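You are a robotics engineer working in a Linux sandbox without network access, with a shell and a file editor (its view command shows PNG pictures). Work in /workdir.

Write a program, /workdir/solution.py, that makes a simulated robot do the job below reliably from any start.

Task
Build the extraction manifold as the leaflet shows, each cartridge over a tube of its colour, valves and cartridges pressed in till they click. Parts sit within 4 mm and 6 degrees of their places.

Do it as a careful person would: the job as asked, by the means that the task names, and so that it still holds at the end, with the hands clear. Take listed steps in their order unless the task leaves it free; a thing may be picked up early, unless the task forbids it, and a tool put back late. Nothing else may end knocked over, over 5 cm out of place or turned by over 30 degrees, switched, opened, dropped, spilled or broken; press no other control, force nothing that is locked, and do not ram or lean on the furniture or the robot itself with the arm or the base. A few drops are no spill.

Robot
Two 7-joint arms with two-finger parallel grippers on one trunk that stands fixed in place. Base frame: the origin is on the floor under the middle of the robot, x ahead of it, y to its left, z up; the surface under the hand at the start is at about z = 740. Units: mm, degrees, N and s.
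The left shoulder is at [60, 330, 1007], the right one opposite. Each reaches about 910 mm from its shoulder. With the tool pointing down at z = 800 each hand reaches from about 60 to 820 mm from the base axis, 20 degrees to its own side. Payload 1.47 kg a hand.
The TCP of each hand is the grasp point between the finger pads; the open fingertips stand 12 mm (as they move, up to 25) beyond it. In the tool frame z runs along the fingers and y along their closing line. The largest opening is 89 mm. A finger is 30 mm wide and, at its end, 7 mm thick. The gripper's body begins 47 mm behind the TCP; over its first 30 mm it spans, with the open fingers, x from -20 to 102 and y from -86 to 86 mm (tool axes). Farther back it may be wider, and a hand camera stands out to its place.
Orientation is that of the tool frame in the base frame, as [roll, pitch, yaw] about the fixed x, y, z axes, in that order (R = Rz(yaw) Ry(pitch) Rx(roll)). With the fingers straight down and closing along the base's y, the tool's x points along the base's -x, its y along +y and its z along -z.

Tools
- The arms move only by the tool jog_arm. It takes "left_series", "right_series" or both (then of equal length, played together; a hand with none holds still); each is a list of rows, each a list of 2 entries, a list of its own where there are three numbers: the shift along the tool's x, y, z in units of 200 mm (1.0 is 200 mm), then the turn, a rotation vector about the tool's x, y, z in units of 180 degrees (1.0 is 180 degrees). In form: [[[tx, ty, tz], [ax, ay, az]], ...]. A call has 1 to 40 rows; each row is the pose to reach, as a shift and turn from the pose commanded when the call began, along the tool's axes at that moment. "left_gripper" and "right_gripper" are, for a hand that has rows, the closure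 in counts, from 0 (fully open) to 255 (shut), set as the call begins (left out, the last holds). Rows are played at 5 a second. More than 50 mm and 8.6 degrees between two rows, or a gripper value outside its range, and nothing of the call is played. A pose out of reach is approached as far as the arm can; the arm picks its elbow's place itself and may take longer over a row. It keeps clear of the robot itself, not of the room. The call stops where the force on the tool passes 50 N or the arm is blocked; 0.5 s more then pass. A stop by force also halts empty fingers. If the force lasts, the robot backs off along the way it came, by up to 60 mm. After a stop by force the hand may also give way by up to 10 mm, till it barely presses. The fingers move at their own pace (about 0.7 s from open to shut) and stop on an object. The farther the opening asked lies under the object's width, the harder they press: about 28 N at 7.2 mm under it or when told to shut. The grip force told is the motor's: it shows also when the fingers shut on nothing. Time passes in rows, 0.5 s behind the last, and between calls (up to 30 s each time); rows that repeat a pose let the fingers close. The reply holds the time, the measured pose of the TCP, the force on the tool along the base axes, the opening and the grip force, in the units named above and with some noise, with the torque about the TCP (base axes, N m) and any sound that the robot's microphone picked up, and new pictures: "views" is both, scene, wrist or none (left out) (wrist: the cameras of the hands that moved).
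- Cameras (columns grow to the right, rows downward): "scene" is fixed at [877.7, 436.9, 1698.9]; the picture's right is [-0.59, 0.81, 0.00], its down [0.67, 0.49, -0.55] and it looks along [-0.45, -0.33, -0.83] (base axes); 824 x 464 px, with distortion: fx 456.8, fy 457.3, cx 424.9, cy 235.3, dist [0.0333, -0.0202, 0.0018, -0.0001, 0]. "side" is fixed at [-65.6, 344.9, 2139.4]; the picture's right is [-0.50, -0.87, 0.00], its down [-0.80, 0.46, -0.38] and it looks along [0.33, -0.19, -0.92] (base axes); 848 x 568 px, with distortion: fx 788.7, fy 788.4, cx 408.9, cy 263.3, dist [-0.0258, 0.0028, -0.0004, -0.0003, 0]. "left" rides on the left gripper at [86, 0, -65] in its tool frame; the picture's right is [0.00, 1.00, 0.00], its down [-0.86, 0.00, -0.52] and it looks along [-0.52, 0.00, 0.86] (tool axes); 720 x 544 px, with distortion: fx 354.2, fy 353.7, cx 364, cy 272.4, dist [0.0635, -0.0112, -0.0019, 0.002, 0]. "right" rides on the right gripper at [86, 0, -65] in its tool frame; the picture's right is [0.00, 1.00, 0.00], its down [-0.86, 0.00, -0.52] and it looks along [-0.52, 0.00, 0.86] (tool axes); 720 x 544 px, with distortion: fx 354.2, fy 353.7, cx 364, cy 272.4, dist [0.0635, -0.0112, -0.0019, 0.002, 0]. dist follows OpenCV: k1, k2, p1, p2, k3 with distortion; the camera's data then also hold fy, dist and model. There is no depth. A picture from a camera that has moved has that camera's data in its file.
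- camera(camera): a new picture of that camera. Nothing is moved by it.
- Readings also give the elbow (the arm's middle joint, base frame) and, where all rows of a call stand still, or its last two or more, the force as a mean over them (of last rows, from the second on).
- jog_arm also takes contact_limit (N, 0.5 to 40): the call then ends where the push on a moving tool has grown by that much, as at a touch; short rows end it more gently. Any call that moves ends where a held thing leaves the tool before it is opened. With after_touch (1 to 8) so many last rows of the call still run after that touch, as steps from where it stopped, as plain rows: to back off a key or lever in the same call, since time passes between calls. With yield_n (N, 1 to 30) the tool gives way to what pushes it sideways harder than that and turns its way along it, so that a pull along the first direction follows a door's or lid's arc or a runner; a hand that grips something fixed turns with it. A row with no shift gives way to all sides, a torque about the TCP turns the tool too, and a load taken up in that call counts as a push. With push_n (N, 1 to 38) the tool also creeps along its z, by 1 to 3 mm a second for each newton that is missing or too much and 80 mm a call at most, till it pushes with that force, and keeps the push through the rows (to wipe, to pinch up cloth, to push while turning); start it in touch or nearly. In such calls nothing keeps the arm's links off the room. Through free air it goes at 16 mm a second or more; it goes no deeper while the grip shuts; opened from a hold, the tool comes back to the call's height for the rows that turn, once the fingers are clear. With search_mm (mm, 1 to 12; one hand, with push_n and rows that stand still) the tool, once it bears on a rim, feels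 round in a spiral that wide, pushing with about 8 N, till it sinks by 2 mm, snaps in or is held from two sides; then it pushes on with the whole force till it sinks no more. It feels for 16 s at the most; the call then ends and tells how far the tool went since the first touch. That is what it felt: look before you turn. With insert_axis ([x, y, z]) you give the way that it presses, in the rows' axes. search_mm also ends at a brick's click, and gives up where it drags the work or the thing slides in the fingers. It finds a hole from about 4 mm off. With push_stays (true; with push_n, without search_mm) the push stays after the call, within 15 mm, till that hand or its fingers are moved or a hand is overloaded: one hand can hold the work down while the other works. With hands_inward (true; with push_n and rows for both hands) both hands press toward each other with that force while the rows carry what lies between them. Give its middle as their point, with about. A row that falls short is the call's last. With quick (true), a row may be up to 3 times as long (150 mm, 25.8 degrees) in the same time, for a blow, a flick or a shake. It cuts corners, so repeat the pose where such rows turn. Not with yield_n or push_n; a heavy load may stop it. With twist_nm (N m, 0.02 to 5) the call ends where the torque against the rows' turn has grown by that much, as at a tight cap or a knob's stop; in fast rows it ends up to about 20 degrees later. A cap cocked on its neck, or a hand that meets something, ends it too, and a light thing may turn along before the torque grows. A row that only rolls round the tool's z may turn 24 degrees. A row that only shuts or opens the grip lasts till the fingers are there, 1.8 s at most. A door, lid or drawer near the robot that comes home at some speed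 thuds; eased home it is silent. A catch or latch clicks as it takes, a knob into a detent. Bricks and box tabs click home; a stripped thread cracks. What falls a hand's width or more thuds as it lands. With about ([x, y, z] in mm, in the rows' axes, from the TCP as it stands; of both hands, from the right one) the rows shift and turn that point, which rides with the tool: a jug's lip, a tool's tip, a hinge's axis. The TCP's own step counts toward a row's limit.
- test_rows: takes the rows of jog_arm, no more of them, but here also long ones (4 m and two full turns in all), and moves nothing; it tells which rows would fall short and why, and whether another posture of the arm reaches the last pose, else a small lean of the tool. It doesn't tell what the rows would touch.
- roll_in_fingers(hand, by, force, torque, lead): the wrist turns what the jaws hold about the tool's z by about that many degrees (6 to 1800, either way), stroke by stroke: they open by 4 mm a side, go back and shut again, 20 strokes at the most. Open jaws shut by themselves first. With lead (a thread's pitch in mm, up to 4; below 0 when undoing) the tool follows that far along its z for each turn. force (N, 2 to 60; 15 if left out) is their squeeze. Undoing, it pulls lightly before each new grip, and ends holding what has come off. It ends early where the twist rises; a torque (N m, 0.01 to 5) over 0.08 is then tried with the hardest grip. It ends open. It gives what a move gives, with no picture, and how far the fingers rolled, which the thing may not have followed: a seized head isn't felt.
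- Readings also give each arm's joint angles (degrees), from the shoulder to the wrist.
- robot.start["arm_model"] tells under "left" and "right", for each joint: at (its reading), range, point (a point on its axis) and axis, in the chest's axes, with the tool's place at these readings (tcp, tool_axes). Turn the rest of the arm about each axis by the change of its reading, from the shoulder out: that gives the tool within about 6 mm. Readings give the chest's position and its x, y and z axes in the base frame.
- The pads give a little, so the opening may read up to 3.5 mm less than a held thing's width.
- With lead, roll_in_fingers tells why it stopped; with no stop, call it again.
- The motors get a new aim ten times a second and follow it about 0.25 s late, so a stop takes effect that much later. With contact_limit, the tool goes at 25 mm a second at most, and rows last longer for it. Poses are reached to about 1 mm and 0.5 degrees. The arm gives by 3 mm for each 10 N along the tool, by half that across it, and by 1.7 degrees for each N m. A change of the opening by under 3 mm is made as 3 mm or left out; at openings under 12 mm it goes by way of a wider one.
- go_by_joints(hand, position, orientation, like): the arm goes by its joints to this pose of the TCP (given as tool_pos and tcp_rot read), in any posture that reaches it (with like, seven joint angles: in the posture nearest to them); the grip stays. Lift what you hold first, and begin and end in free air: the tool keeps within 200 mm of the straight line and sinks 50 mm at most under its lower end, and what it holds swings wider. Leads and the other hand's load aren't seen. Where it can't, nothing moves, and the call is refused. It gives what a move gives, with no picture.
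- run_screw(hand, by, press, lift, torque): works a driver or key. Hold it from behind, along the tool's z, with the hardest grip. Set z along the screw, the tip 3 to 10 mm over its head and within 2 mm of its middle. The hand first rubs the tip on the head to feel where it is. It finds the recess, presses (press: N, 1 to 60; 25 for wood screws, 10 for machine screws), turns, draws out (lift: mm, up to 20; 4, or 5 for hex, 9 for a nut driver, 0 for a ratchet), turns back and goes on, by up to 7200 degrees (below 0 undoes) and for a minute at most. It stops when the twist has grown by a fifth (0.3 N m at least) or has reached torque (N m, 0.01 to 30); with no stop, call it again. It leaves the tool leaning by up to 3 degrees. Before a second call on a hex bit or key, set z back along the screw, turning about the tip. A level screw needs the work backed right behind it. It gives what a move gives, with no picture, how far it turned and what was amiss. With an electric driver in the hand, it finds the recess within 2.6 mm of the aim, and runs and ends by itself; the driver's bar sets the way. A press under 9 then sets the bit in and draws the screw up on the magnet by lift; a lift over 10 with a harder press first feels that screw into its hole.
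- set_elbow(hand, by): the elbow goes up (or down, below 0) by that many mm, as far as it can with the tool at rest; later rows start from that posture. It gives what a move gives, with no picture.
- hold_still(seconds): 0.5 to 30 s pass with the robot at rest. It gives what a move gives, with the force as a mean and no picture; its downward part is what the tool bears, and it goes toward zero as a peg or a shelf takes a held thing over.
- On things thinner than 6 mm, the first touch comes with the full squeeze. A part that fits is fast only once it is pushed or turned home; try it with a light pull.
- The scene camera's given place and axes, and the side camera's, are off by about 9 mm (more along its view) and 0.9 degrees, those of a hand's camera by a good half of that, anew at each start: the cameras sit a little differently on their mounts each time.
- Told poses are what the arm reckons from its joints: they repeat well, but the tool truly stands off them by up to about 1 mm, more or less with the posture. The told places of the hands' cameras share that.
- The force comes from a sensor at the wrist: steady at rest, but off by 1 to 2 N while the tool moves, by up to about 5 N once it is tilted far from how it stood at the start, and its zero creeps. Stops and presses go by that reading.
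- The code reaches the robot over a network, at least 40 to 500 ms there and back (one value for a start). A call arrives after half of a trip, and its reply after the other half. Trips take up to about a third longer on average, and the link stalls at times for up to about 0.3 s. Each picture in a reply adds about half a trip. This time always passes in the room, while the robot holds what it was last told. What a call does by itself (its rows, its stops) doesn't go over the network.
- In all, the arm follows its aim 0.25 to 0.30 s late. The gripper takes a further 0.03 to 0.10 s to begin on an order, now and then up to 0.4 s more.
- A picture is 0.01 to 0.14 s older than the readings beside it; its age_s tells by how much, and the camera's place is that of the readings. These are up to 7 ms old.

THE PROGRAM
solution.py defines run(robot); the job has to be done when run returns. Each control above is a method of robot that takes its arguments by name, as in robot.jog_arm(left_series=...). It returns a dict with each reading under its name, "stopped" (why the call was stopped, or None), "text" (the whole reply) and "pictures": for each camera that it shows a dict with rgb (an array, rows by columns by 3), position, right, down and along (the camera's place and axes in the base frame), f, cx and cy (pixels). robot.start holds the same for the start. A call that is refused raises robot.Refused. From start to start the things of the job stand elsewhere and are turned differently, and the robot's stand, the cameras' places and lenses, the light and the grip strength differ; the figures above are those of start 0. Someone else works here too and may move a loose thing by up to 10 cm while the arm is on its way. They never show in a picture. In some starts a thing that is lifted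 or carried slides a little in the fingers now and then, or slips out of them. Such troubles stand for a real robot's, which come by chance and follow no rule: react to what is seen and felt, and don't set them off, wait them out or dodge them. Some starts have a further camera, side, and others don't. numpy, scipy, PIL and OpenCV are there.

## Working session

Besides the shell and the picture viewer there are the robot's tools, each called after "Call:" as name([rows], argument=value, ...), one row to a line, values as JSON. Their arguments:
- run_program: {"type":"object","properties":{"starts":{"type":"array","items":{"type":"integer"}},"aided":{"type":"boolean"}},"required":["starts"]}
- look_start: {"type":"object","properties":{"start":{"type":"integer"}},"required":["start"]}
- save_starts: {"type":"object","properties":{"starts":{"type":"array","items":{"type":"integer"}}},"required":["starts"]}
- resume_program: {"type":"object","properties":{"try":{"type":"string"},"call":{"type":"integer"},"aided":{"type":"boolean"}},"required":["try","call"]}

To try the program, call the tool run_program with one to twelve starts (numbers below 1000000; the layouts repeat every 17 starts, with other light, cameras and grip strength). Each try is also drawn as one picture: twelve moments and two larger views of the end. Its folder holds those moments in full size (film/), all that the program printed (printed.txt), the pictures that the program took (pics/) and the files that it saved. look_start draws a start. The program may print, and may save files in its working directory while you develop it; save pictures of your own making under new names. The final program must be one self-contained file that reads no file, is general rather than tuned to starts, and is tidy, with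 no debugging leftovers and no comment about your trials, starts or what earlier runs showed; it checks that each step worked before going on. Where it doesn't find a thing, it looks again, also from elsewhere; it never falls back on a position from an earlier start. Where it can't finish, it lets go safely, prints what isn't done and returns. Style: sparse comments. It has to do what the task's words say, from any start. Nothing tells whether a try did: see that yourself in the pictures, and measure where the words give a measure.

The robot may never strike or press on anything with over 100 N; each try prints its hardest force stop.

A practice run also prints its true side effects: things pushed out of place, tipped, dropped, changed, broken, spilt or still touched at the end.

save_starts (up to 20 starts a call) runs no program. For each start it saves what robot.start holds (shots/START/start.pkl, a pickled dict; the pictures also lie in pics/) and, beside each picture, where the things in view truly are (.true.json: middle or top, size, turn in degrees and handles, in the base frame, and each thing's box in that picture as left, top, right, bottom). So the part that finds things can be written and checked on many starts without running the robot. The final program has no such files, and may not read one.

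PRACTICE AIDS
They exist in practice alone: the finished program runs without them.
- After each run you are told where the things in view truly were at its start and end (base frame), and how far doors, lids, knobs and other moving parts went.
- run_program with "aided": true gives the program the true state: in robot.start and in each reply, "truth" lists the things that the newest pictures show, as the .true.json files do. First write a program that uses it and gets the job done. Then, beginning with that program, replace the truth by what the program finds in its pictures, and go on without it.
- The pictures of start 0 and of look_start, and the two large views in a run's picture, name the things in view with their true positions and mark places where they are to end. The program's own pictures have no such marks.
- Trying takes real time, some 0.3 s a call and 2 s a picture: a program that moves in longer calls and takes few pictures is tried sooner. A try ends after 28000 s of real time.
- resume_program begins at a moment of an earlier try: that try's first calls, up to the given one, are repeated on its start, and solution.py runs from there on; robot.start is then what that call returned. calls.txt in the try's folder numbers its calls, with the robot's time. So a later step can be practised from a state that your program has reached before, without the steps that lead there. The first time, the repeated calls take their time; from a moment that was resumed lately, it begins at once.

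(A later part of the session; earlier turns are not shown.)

View /workdir/tmp/m0.png

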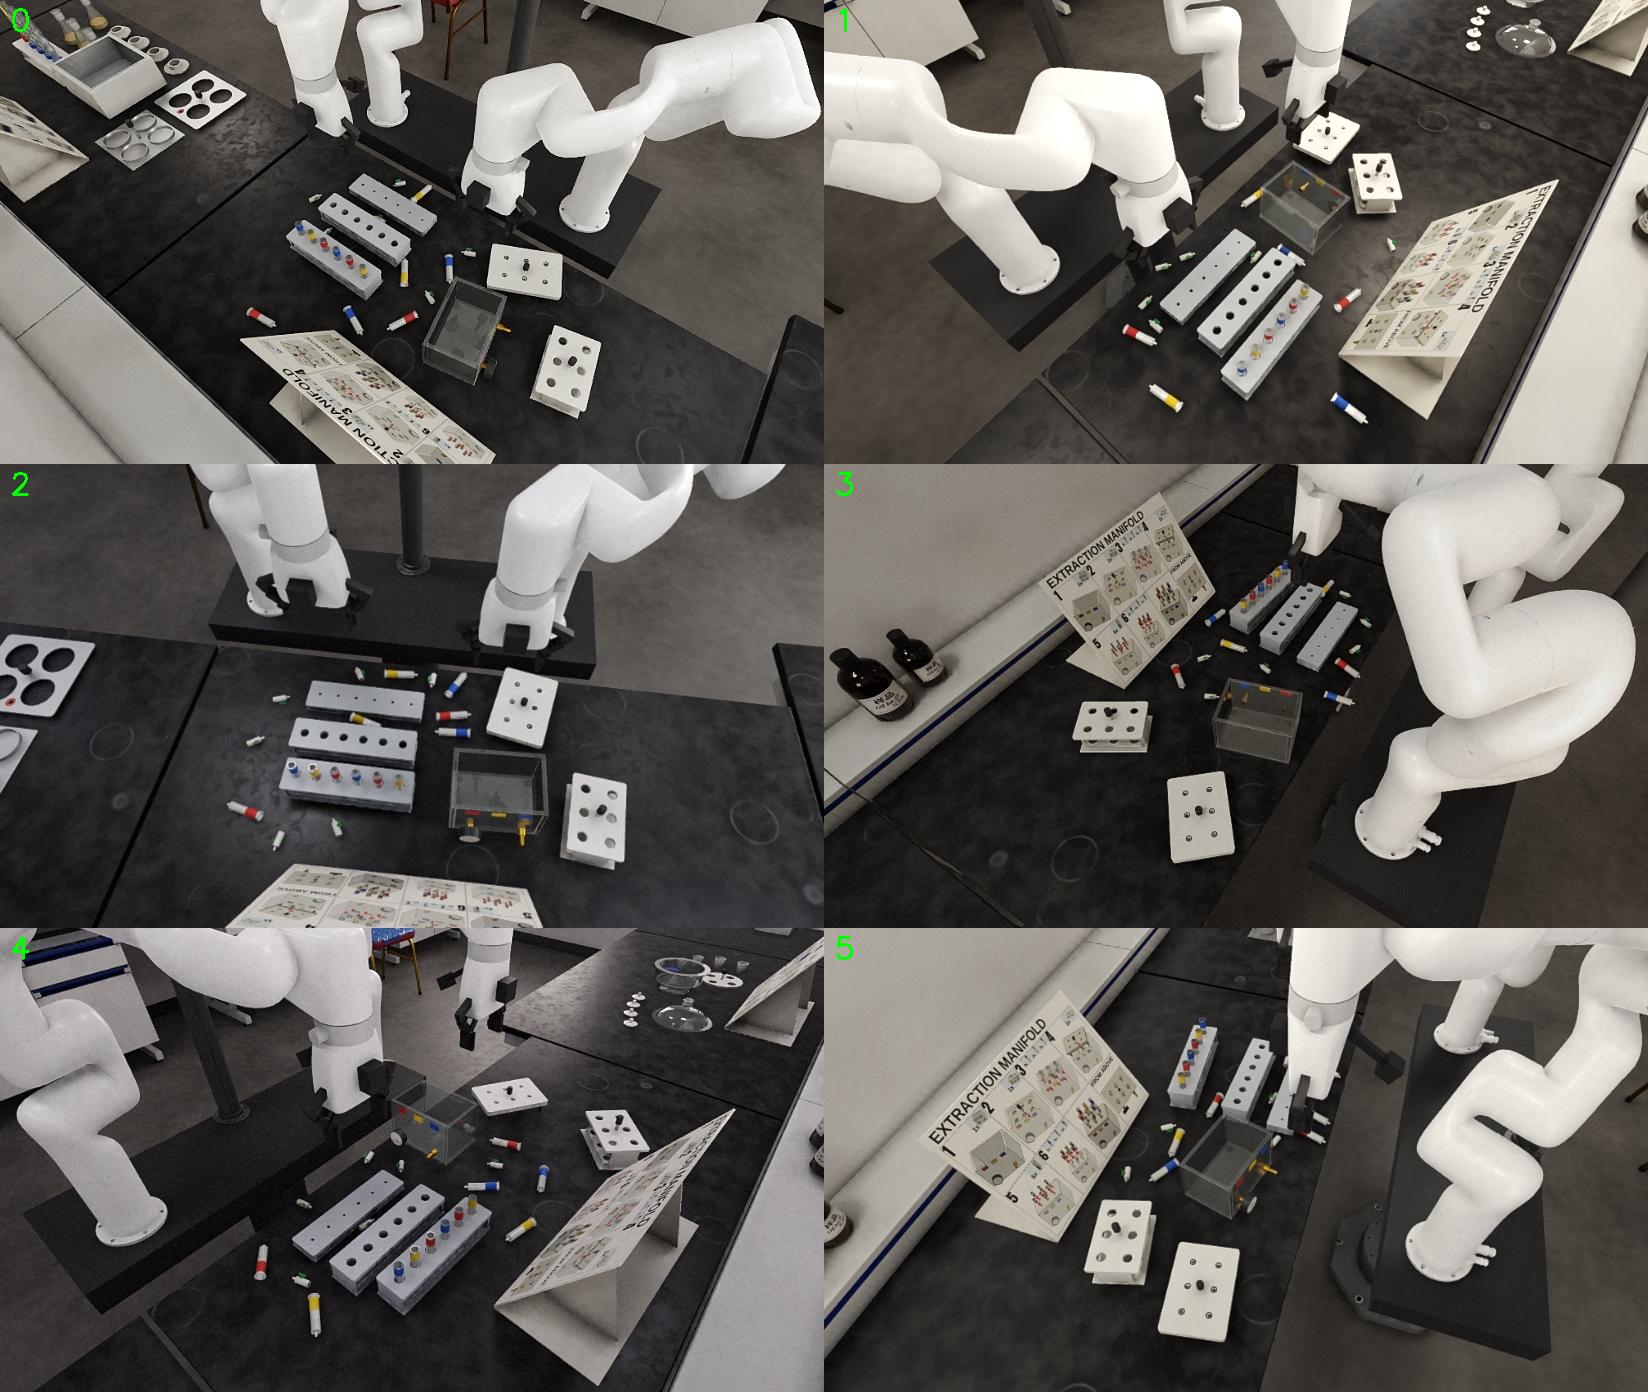

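View /workdir/tmp/m1.png

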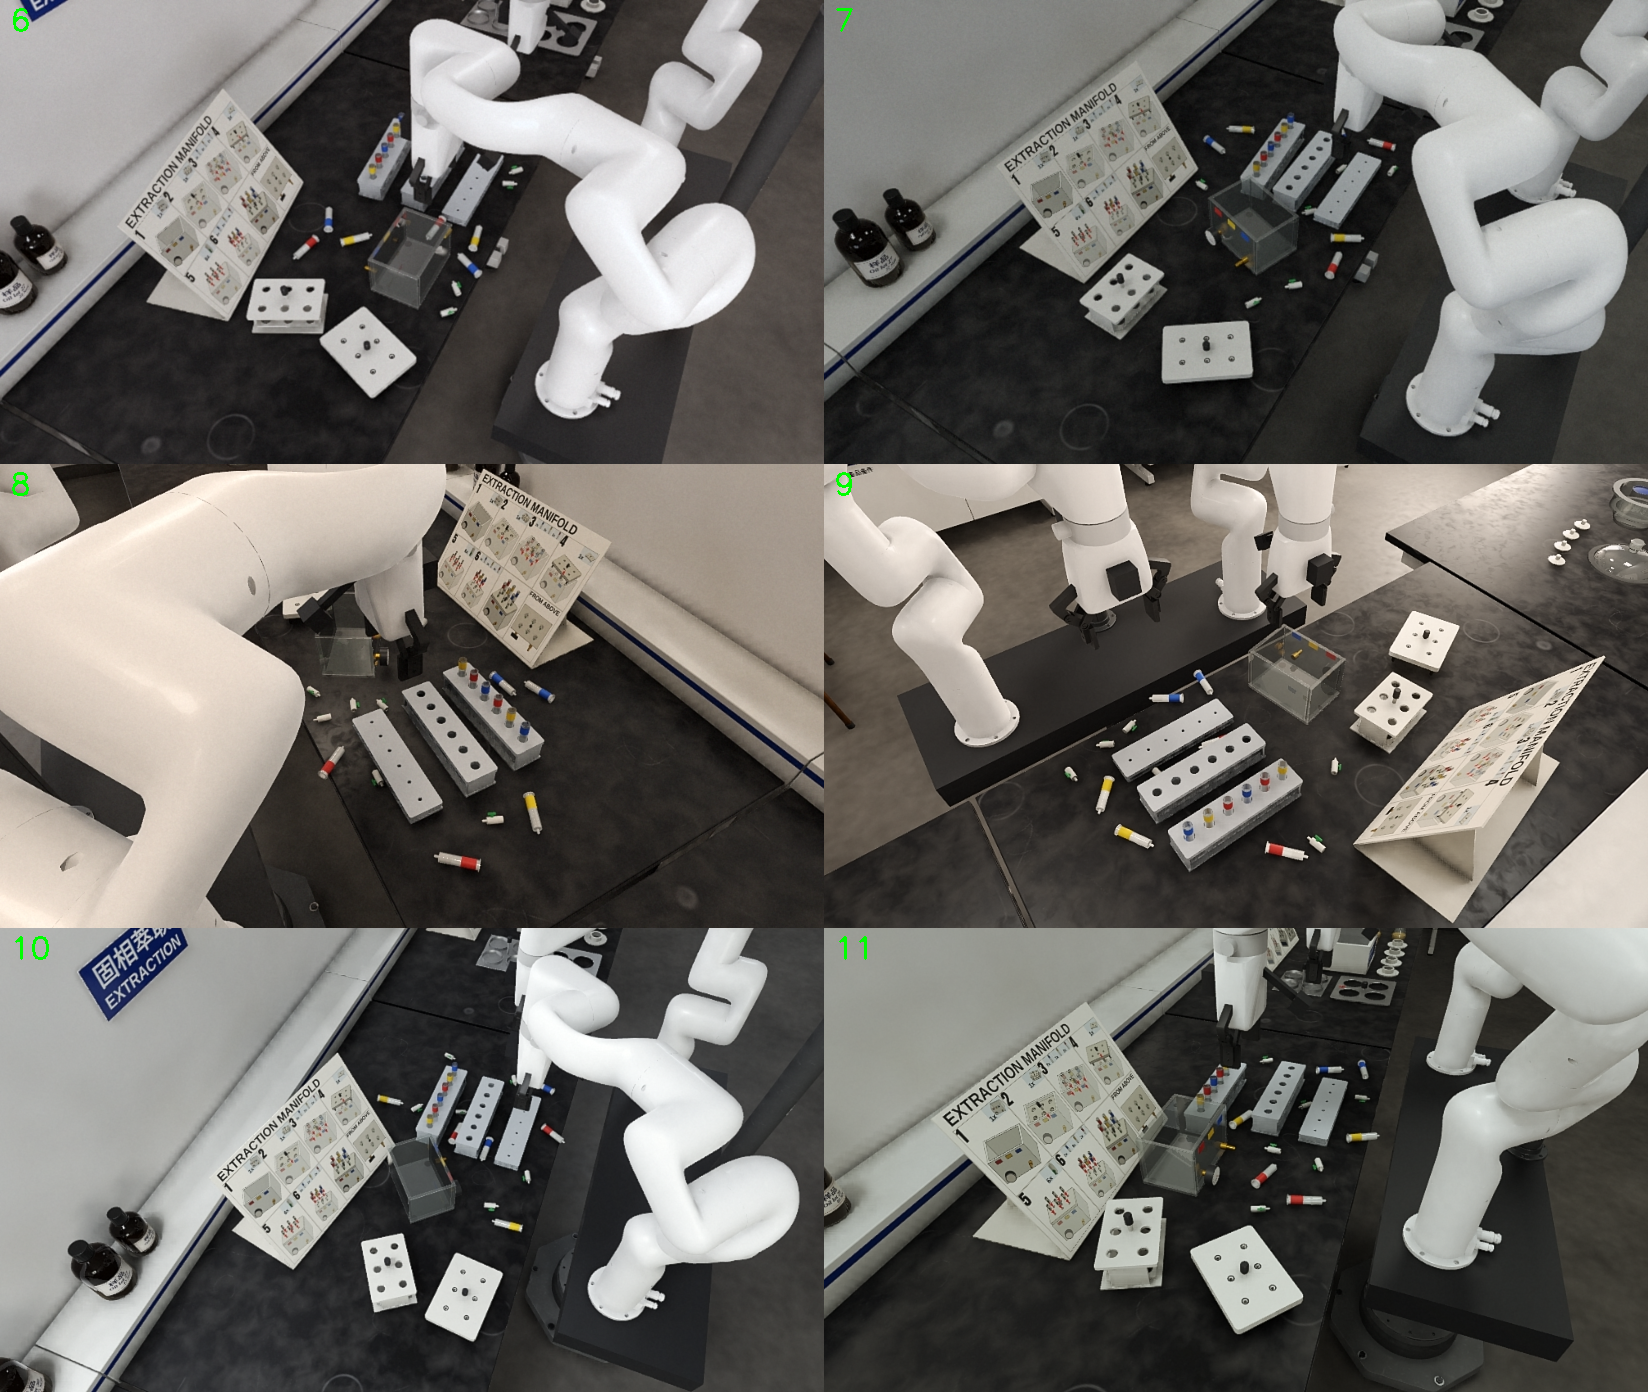

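View /workdir/tmp/m2.png

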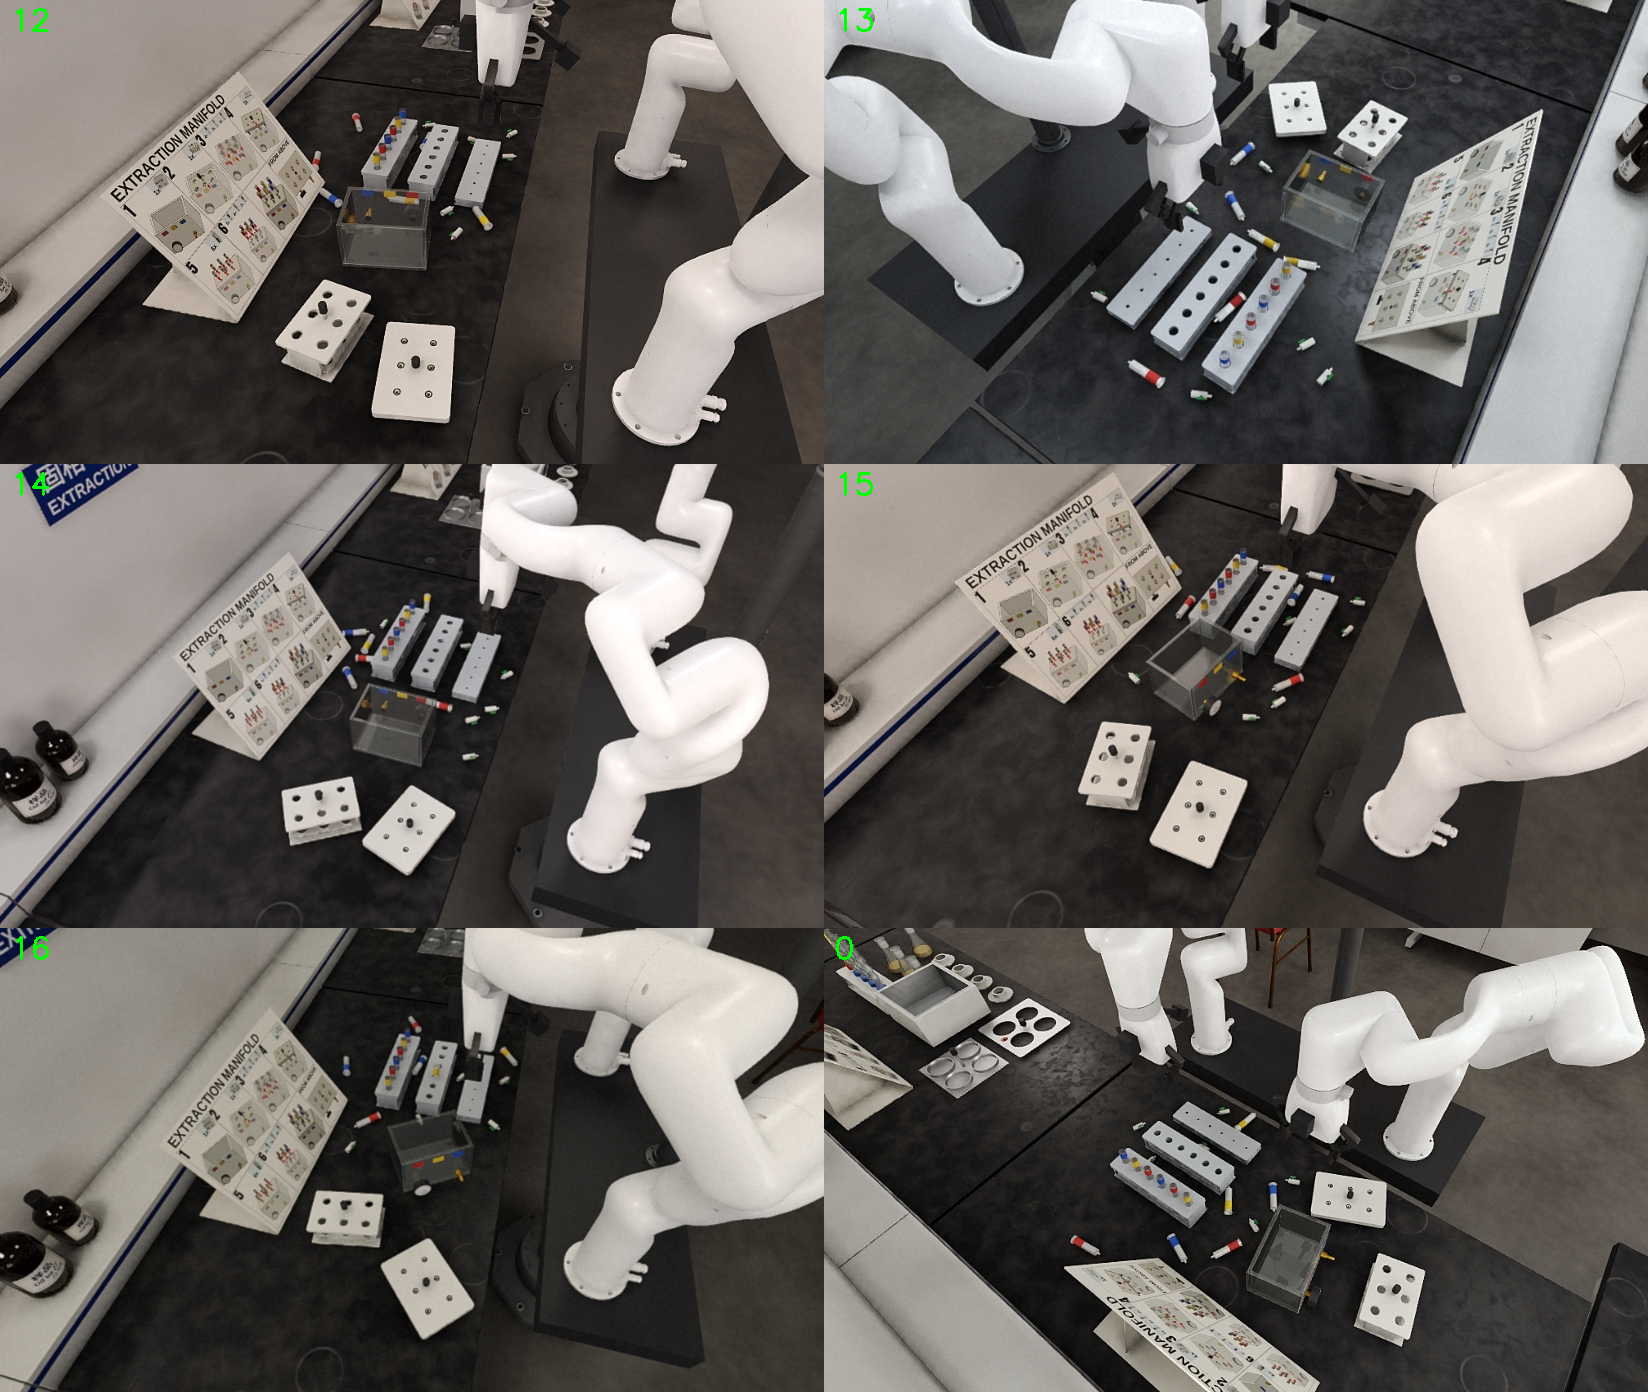

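```bash
cd /workdir; mkdir -p dev; cat > dev/base0.py <<'EOF'
import numpy as np, cv2, pickle, json, os, time
from scipy.spatial.transform import Rotation as Rot

def down(yaw=0, lean=0):
    return Rot.from_euler('z', yaw, degrees=True).as_matrix() @ Rot.from_euler('y', -lean, degrees=True).as_matrix() @ np.diag([-1., 1, -1])

class Arm:
    def __init__(s, robot, side):
        s.r, s.side = robot, side
        s.last = robot.start
        s.p = np.array(robot.start[side + '_tool_pos'], float)
        s.R = Rot.from_euler('xyz', robot.start[side + '_tcp_rot'], degrees=True).as_matrix()
    def move(s, p=None, R=None, grip=None, step=40, hold=0, **kw):
        p = s.p if p is None else np.array(p, float)
        R = s.R if R is None else R
        d = s.R.T @ (p - s.p); rv = Rot.from_matrix(s.R.T @ R).as_rotvec(degrees=True)
        n = int(max(1, np.ceil(np.linalg.norm(d) / step), np.ceil(np.linalg.norm(rv) / 8)))
        rows = [[list(d * k / n / 200), list(rv * k / n / 180)] for k in range(1, n + 1)]
        rows += [rows[-1]] * hold
        a = {s.side + '_series': rows}
        if grip is not None: a[s.side + '_gripper'] = grip
        s.last = o = s.r.jog_arm(**a, **kw)
        s.p, s.R = p, R
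        if o['stopped']:
            s.p = np.array(o[s.side + '_tool_pos'], float)
            s.R = Rot.from_euler('xyz', o[s.side + '_tcp_rot'], degrees=True).as_matrix()
        return o
EOF
cat dev/base0.py > solution.py; cat >> solution.py <<'EOF'
def run(robot):
    print([m for m in dir(robot) if not m.startswith('_')])
    print(robot.start.get('truth'))
    L = Arm(robot, 'left'); Rr = Arm(robot, 'right')
    o = L.move([650, 290, 1000], down(0, 25), views='wrist'); print(o['text']); print(o.keys())
    o = L.move([720, 380, 960], down(0, 25), views='wrist')
    o = L.move([720, 280, 960], down(0, 25), views='wrist')
    o = L.move([720, 180, 960], down(0, 25), views='wrist')
    o = L.move([690, 180, 880], down(0, 20), views='wrist')
    o = L.move([690, 280, 900], down(0, 15), views='wrist')
    o = L.move([690, 380, 900], down(0, 15), views='wrist')
    o = L.move([531, 285, 960], down(0, 0), views='wrist')
    o = L.move([500, 285, 960], down(0, -30), views='wrist')
    o = L.move([450, 479, 930], down(0, -30), views='wrist')
    o = L.move([450, 479, 880], down(0, 20), views='wrist')
    o = L.move([319, 297, 900], down(0, 0), views='wrist')
    o = L.move([319, 297, 840], down(0, 0), views='wrist')
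    o = L.move([340, 156, 840], down(0, 0), views='wrist')
    o = L.move([340, 156, 775], down(0, 0), views='wrist'); print(o['text']); print(o['truth'])
    o = L.move([340, 156, 900], down(0, 0))
    for g in (50, 100, 150, 200, 230, 255):
        o = L.move(grip=g, views='wrist'); print(g, o['left_width'], o['left_grip_force'], o['time'])
    print(robot.test_rows(left_series=[[[0,0,0],[0,0.5,0]]]))
    t=time.process_time(); a=np.random.rand(1000,1000); a@a; print(time.process_time()-t, cv2.__version__, np.__version__)
EOF
```

```text
(no output)
```

Call:
run_program(starts=[0], aided=true)

```text
start 0: the program ran to its end; ended at 38 s after 23 calls; force stops 0; side effects: none; picture: runs/002_start0/film.png
truly, at the start (base frame, mm): manifold tank middle [531.0, 285.0, 796.0], turned -168.0 degrees; collection rack middle [472.0, 479.0, 788.0], turned -167.0 degrees; manifold lid middle [319.0, 297.0, 770.0], turned 115.0 degrees; red collection tube middle [555.0, -110.0, 787.0], turned 90.0 degrees; yellow collection tube middle [555.0, 10.0, 787.0], turned 90.0 degrees; blue collection tube middle [555.0, -190.0, 787.0], turned 90.0 degrees; red collection tube middle [555.0, -30.0, 787.0], turned 90.0 degrees; yellow collection tube middle [555.0, -150.0, 787.0], turned 90.0 degrees; blue collection tube middle [555.0, -70.0, 787.0], turned 90.0 degrees; slip valve middle [502.0, -168.0, 748.0], turned -95.0 degrees; slip valve middle [340.0, 156.0, 748.0], turned 22.0 degrees; slip valve middle [389.0, -88.0, 748.0], turned 0.0 degrees; slip valve middle [266.0, -121.0, 748.0], turned 54.0 degrees; slip valve middle [492.0, 150.0, 748.0], turned -24.0 degrees; slip valve middle [438.0, -270.0, 748.0], turned -109.0 degrees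; red sorbent cartridge middle [581.0, 137.0, 749.0], turned -25.0 degrees
truly, at the end (base frame, mm): manifold tank middle [531.0, 285.0, 796.0], turned -168.0 degrees; collection rack middle [472.0, 479.0, 788.0], turned -167.0 degrees; manifold lid middle [319.0, 296.0, 770.0], turned 115.0 degrees; red collection tube middle [555.0, -110.0, 787.0], turned 90.0 degrees; yellow collection tube middle [555.0, 10.0, 787.0], turned 90.0 degrees; blue collection tube middle [555.0, -190.0, 787.0], turned 90.0 degrees; red collection tube middle [555.0, -30.0, 787.0], turned 90.0 degrees; yellow collection tube middle [555.0, -150.0, 787.0], turned 90.0 degrees; blue collection tube middle [555.0, -70.0, 787.0], turned 90.0 degrees; slip valve middle [502.0, -168.0, 748.0], turned -95.0 degrees; slip valve middle [340.0, 156.0, 748.0], turned 22.0 degrees; slip valve middle [389.0, -88.0, 748.0], turned 0.0 degrees; slip valve middle [266.0, -121.0, 748.0], turned 54.0 degrees; slip valve middle [492.0, 150.0, 748.0], turned -24.0 degrees; slip valve middle [438.0, -270.0, 748.0], turned -109.0 degrees; red sorbent cartridge middle [581.0, 137.0, 749.0], turned -25.0 degrees
.1 35.8
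255 0.0 22.5 37.1
{'stopped': None, 'text': 'every row is in reach', 'every row is in reach': '', 'truth': [{'name': 'manifold tank', 'centre': [531.0, 285.0, 796.0], 'size': [166.0, 146.0, 113.0], 'yaw': -168.0, 'tilt': 0, 'foot_top_z': [740.0, 853.0]}, {'name': 'collection rack', 'centre': [472.0, 479.0, 788.0], 'size': [147.0, 97.0, 96.0], 'yaw': -167.0, 'tilt': 0, 'foot_top_z': [740.0, 836.0]}, {'name': 'manifold lid', 'centre': [319.0, 296.0, 770.0], 'size': [166.0, 116.0, 59.0], 'yaw': 115.0, 'tilt': 0, 'foot_top_z': [740.0, 799.0]}, {'name': 'red collection tube', 'centre': [555.0, -110.0, 787.0], 'size': [16.0, 16.0, 85.0], 'yaw': 90.0, 'tilt': 0, 'foot_top_z': [745.0, 830.0]}, {'name': 'yellow collection tube', 'centre': [555.0, 10.0, 787.0], 'size': [16.0, 16.0, 85.0], 'yaw': 90.0, 'tilt': 0, 'foot_top_z': [745.0, 830.0]}, {'name': 'blue collection tube', 'centre': [555.0, -190.0, 787.0], 'size': [16.0, 16.0, 85.0], 'yaw': 90.0, 'tilt': 0, 'foot_top_z': [745.0, 830.0]}, {'name': 'red collection tube', 'centre': [555.0, -30.0, 787.0], 'size': [16.0, 16.0, 85.0], 'yaw': 90.0, 'tilt': 0, 'foot_top_z': [745.0, 830.0]}, {'name': 'yellow collection tube', 'centre': [555.0, -150.0, 787.0], 'size': [16.0, 16.0, 85.0], 'yaw': 90.0, 'tilt': 0, 'foot_top_z': [745.0, 830.0]}, {'name': 'blue collection tube', 'centre': [555.0, -70.0, 787.0], 'size': [16.0, 16.0, 85.0], 'yaw': 90.0, 'tilt': 0, 'foot_top_z': [745.0, 830.0]}, {'name': 'slip valve', 'centre': [502.0, -168.0, 748.0], 'size': [12.0, 19.0, 35.0], 'yaw': -95.0, 'tilt': 90, 'foot_top_z': [737.0, 759.0]}, {'name': 'slip valve', 'centre': [340.0, 156.0, 748.0], 'size': [12.0, 19.0, 35.0], 'yaw': 22.0, 'tilt': 90, 'foot_top_z': [737.0, 759.0]}, {'name': 'slip valve', 'centre': [389.0, -88.0, 748.0], 'size': [12.0, 19.0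, 35.0], 'yaw': 0.0, 'tilt': 90, 'foot_top_z': [737.0, 759.0]}, {'name': 'slip valve', 'centre': [266.0, -121.0, 748.0], 'size': [12.0, 19.0, 35.0], 'yaw': 54.0, 'tilt': 90, 'foot_top_z': [737.0, 759.0]}, {'name': 'slip valve', 'centre': [492.0, 150.0, 748.0], 'size': [12.0, 19.0, 35.0], 'yaw': -24.0, 'tilt': 90, 'foot_top_z': [737.0, 759.0]}, {'name': 'slip valve', 'centre': [438.0, -270.0, 748.0], 'size': [12.0, 19.0, 35.0], 'yaw': -109.0, 'tilt': 90, 'foot_top_z': [737.0, 759.0]}, {'name': 'red sorbent cartridge', 'centre': [581.0, 137.0, 749.0], 'size': [20.0, 20.0, 74.0], 'yaw': -25.0, 'tilt': 88, 'foot_top_z': [738.0, 760.0]}], 'pictures': {}}
0.04047658799999998 4.12.0 2.3.5
```

```bash
cd /workdir; ls runs runs/002_start0 runs/002_start0/pics; cut -c1-400 runs/002_start0/printed.txt; cut -c1-200 runs/002_start0/calls.txt | head -8
```

```text
runs:
002_start0

runs/002_start0:
calls.txt
film
film.png
pics
printed.txt
solution.py

runs/002_start0/pics:
000_left.json
000_left.png
000_right.json
000_right.png
000_scene.json
000_scene.png
000_side.json
000_side.png
001_left.json
001_left.png
002_left.json
002_left.png
003_left.json
003_left.png
005_left.json
005_left.png
006_left.json
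006_left.png
007_left.json
007_left.png
009_left.json
009_left.png
010_left.json
010_left.png
011_left.json
011_left.png
013_left.json
013_left.png
014_left.json
014_left.png
015_left.json
015_left.png
017_left.json
017_left.png
018_left.json
018_left.png
019_left.json
019_left.png
022_left.json
022_left.png
023_left.json
023_left.png
024_left.json
024_left.png
025_left.json
025_left.png
027_left.json
027_left.png
028_left.json
028_left.png
['Refused', 'start']
[{'name': 'manifold tank', 'centre': [531.0, 285.0, 796.0], 'size': [166.0, 146.0, 113.0], 'yaw': -168.0, 'tilt': 0, 'foot_top_z': [740.0, 853.0]}, {'name': 'collection rack', 'centre': [472.0, 479.0, 788.0], 'size': [147.0, 97.0, 96.0], 'yaw': -167.0, 'tilt': 0, 'foot_top_z': [740.0, 836.0]}, {'name': 'manifold lid', 'centre': [319.0, 297.0, 770.0], 'size': [166.0, 116.0, 59.0], 'yaw': 115.0, 'ti
time: 2.1
left_tool_pos: [649.8, 289.6, 1000.0]
left_tcp_rot: [-179.8, 24.6, -179.9]
left_ft_force: [-0.1, 0.5, -1.1]
left_wrist_torque: [-0.1, -0.09, -0.05]
left_width: 88.8
left_grip_force: 0.1
left_joint angles: [112.3, -27.8, -98.1, 110.5, -43.8, 46.5, -147.1]
left_elbow: [163.0, 443.1, 1262.9]
right_tool_pos: [442.2, -135.5, 1035.3]
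right_tcp_rot: [-179.9, 0.0, -179.9]
right_ft_force: [-0.1, 0.0, 0.3]
right_wrist_torque: [0.0, -0.01, -0.01]
right_width: 88.8
right_grip_force: 0.0
right_joint angles: [59.8, -11.3, -29.9, 116.0, -5.9, 73.9, -148.1]
right_elbow: [76.0, -354.1, 1303.0]
left joints allow a turn about the tool's z of: [40.0, -340.0]
chest position: [0.1, -0.1, 1007.0]
chest axes: [[1.0, 0.0, 0.0], [0.0, 1.0, 0.0001], [0.0, -0.0001, 1.0]]
dict_keys(['stopped', 'text', 'time', 'left_tool_pos', 'left_tcp_rot', 'left_ft_force', 'left_wrist_torque', 'left_width', 'left_grip_force', 'left_joint angles', 'left_elbow', 'right_tool_pos', 'right_tcp_rot', 'right_ft_force', 'right_wrist_torque', 'right_width', 'right_grip_force', 'right_joint angles', 'right_elbow', "left joints allow a turn about the tool's z of", 'chest position', 'chest a
time: 27.7
left_tool_pos: [341.1, 154.5, 778.3]
left_tcp_rot: [179.2, -0.1, -179.7]
left_ft_force: [-1.0, -0.4, 8.7]
left_wrist_torque: [0.49, 0.04, 0.1]
left_width: 90.0
left_grip_force: 2.0
left_joint angles: [112.9, -16.1, -86.4, 155.2, -34.2, 30.9, -122.6]
left_elbow: [138.9, 382.0, 1289.0]
right_tool_pos: [442.1, -135.5, 1035.3]
right_tcp_rot: [-179.9, 0.0, -179.9]
right_ft_force: [0.1, -0.2, -0.2]
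right_wrist_torque: [0.03, 0.01, 0.0]
right_width: 88.8
right_grip_force: 0.1
right_joint angles: [59.7, -11.2, -29.9, 116.0, -5.9, 74.0, -148.1]
right_elbow: [76.0, -354.1, 1303.0]
left joints allow a turn about the tool's z of: [70.0, -320.0]
chest position: [0.0, -0.2, 1007.0]
chest axes: [[1.0, 0.0001, 0.0001], [-0.0001, 1.0, 0.0002], [-0.0001, -0.0002, 1.0]]
[{'name': 'manifold tank', 'centre': [531.0, 285.0, 796.0], 'size': [166.0, 146.0, 113.0], 'yaw': -168.0, 'tilt': 0, 'foot_top_z': [740.0, 853.0]}, {'name': 'collection rack', 'centre': [472.0, 479.0, 788.0], 'size': [147.0, 97.0, 96.0], 'yaw': -167.0, 'tilt': 0, 'foot_top_z': [740.0, 836.0]}, {'name': 'manifold lid', 'centre': [321.0, 294.0, 777.0], 'size': [166.0, 116.0, 59.0], 'yaw': 115.0, 'ti
50 72.0 0.0 30.6
100 54.0 0.1 31.9
150 36.8 0.0 33.2
200 18.9 0.1 34.5
230 8.1 0.1 35.8
255 0.0 22.5 37.1
{'stopped': None, 'text': 'every row is in reach', 'every row is in reach': '', 'truth': [{'name': 'manifold tank', 'centre': [531.0, 285.0, 796.0], 'size': [166.0, 146.0, 113.0], 'yaw': -168.0, 'tilt': 0, 'foot_top_z': [740.0, 853.0]}, {'name': 'collection rack', 'centre': [472.0, 479.0, 788.0], 'size': [147.0, 97.0, 96.0], 'yaw': -167.0, 'tilt': 0, 'foot_top_z': [740.0, 836.0]}, {'name': 'manifo
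0.04047658799999998 4.12.0 2.3.5
1 2.1 s jog_arm
2 3.9 s jog_arm
3 5.3 s jog_arm
4 7.7 s jog_arm
5 9.9 s jog_arm
6 11.4 s jog_arm
7 12.9 s jog_arm
8 15.0 s jog_arm
```

```bash
cd /workdir; cat > dev/mont.py <<'EOF'
import sys,cv2,numpy as np,argparse,os
ap=argparse.ArgumentParser(); ap.add_argument('files',nargs='+'); ap.add_argument('-c',type=int,default=2); ap.add_argument('-s',type=float,default=1); ap.add_argument('-r',action='store_true'); ap.add_argument('--crop'); ap.add_argument('-o',default='tmp/m.png'); ap.add_argument('-g',type=float,default=1)
a=ap.parse_args(); ims=[]
for f in a.files:
    im=cv2.imread(f)
    if a.crop: x0,y0,x1,y1=map(int,a.crop.split(',')); im=im[y0:y1,x0:x1]
    if a.r: im=im[::-1,::-1]
    if a.g!=1: im=(255*(im/255.)**a.g).astype(np.uint8)
    im=cv2.resize(im,None,fx=a.s,fy=a.s,interpolation=cv2.INTER_CUBIC if a.s>1 else cv2.INTER_AREA)
    if ims and im.shape!=ims[0].shape: im=cv2.resize(im,ims[0].shape[1::-1])
    cv2.putText(im,os.path.basename(f)[:-4],(4,14),0,0.45,(0,255,0),1); ims.append(im)
while len(ims)%a.c: ims.append(ims[0]*0)
cv2.imwrite(a.o,np.vstack([np.hstack(ims[k:k+a.c]) for k in range(0,len(ims),a.c)]))
EOF
P=runs/002_start0/pics; python3 dev/mont.py -r -s 1.2 $P/001_left.png $P/002_left.png $P/003_left.png $P/005_left.png
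```

```text
(no output)
```

View /workdir/tmp/m.png

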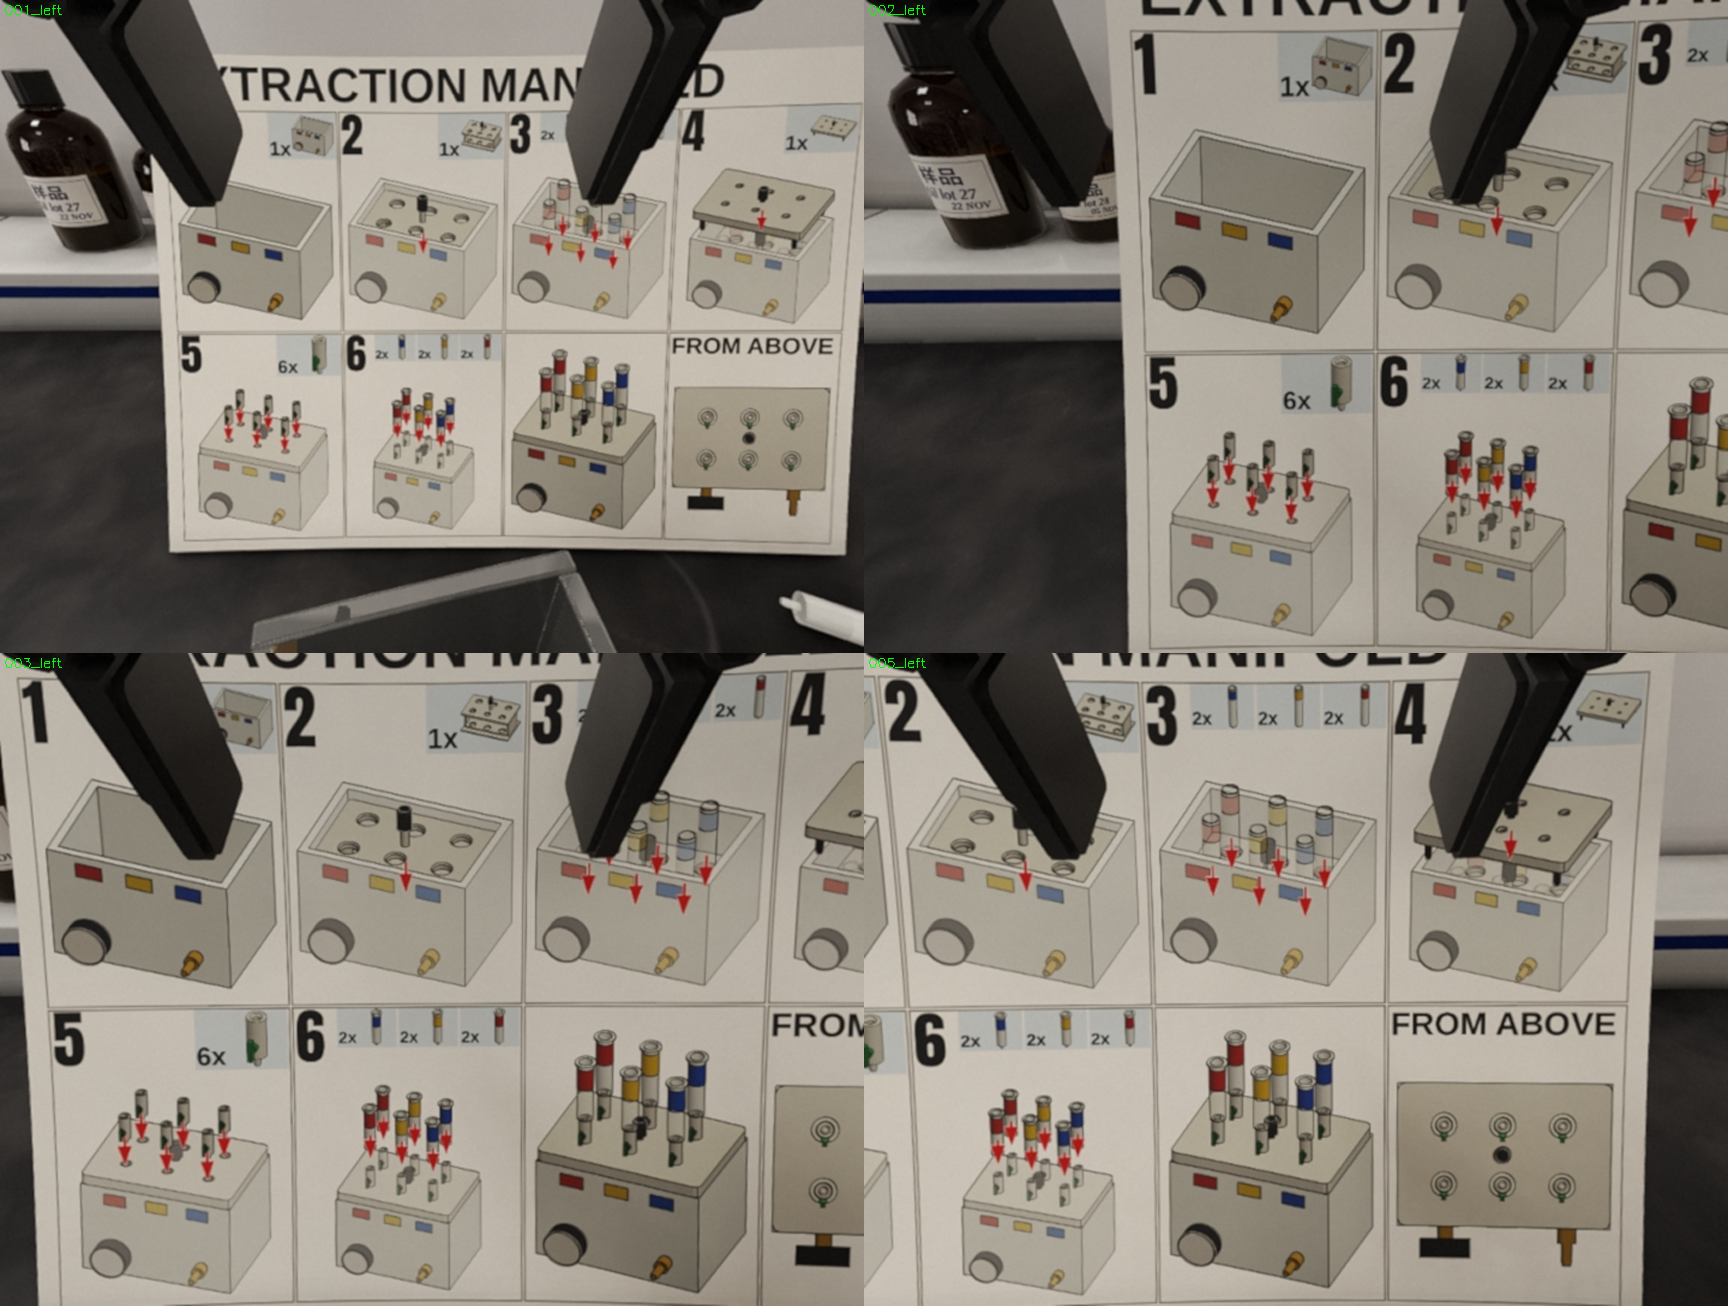

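```bash
cd /workdir; P=runs/002_start0/pics; python3 dev/mont.py -r -c 3 -s 0.9 -g 0.7 $P/010_left.png $P/011_left.png $P/013_left.png $P/014_left.png $P/015_left.png $P/017_left.png $P/018_left.png $P/019_left.png $P/025_left.png
```

```text
(no output)
```

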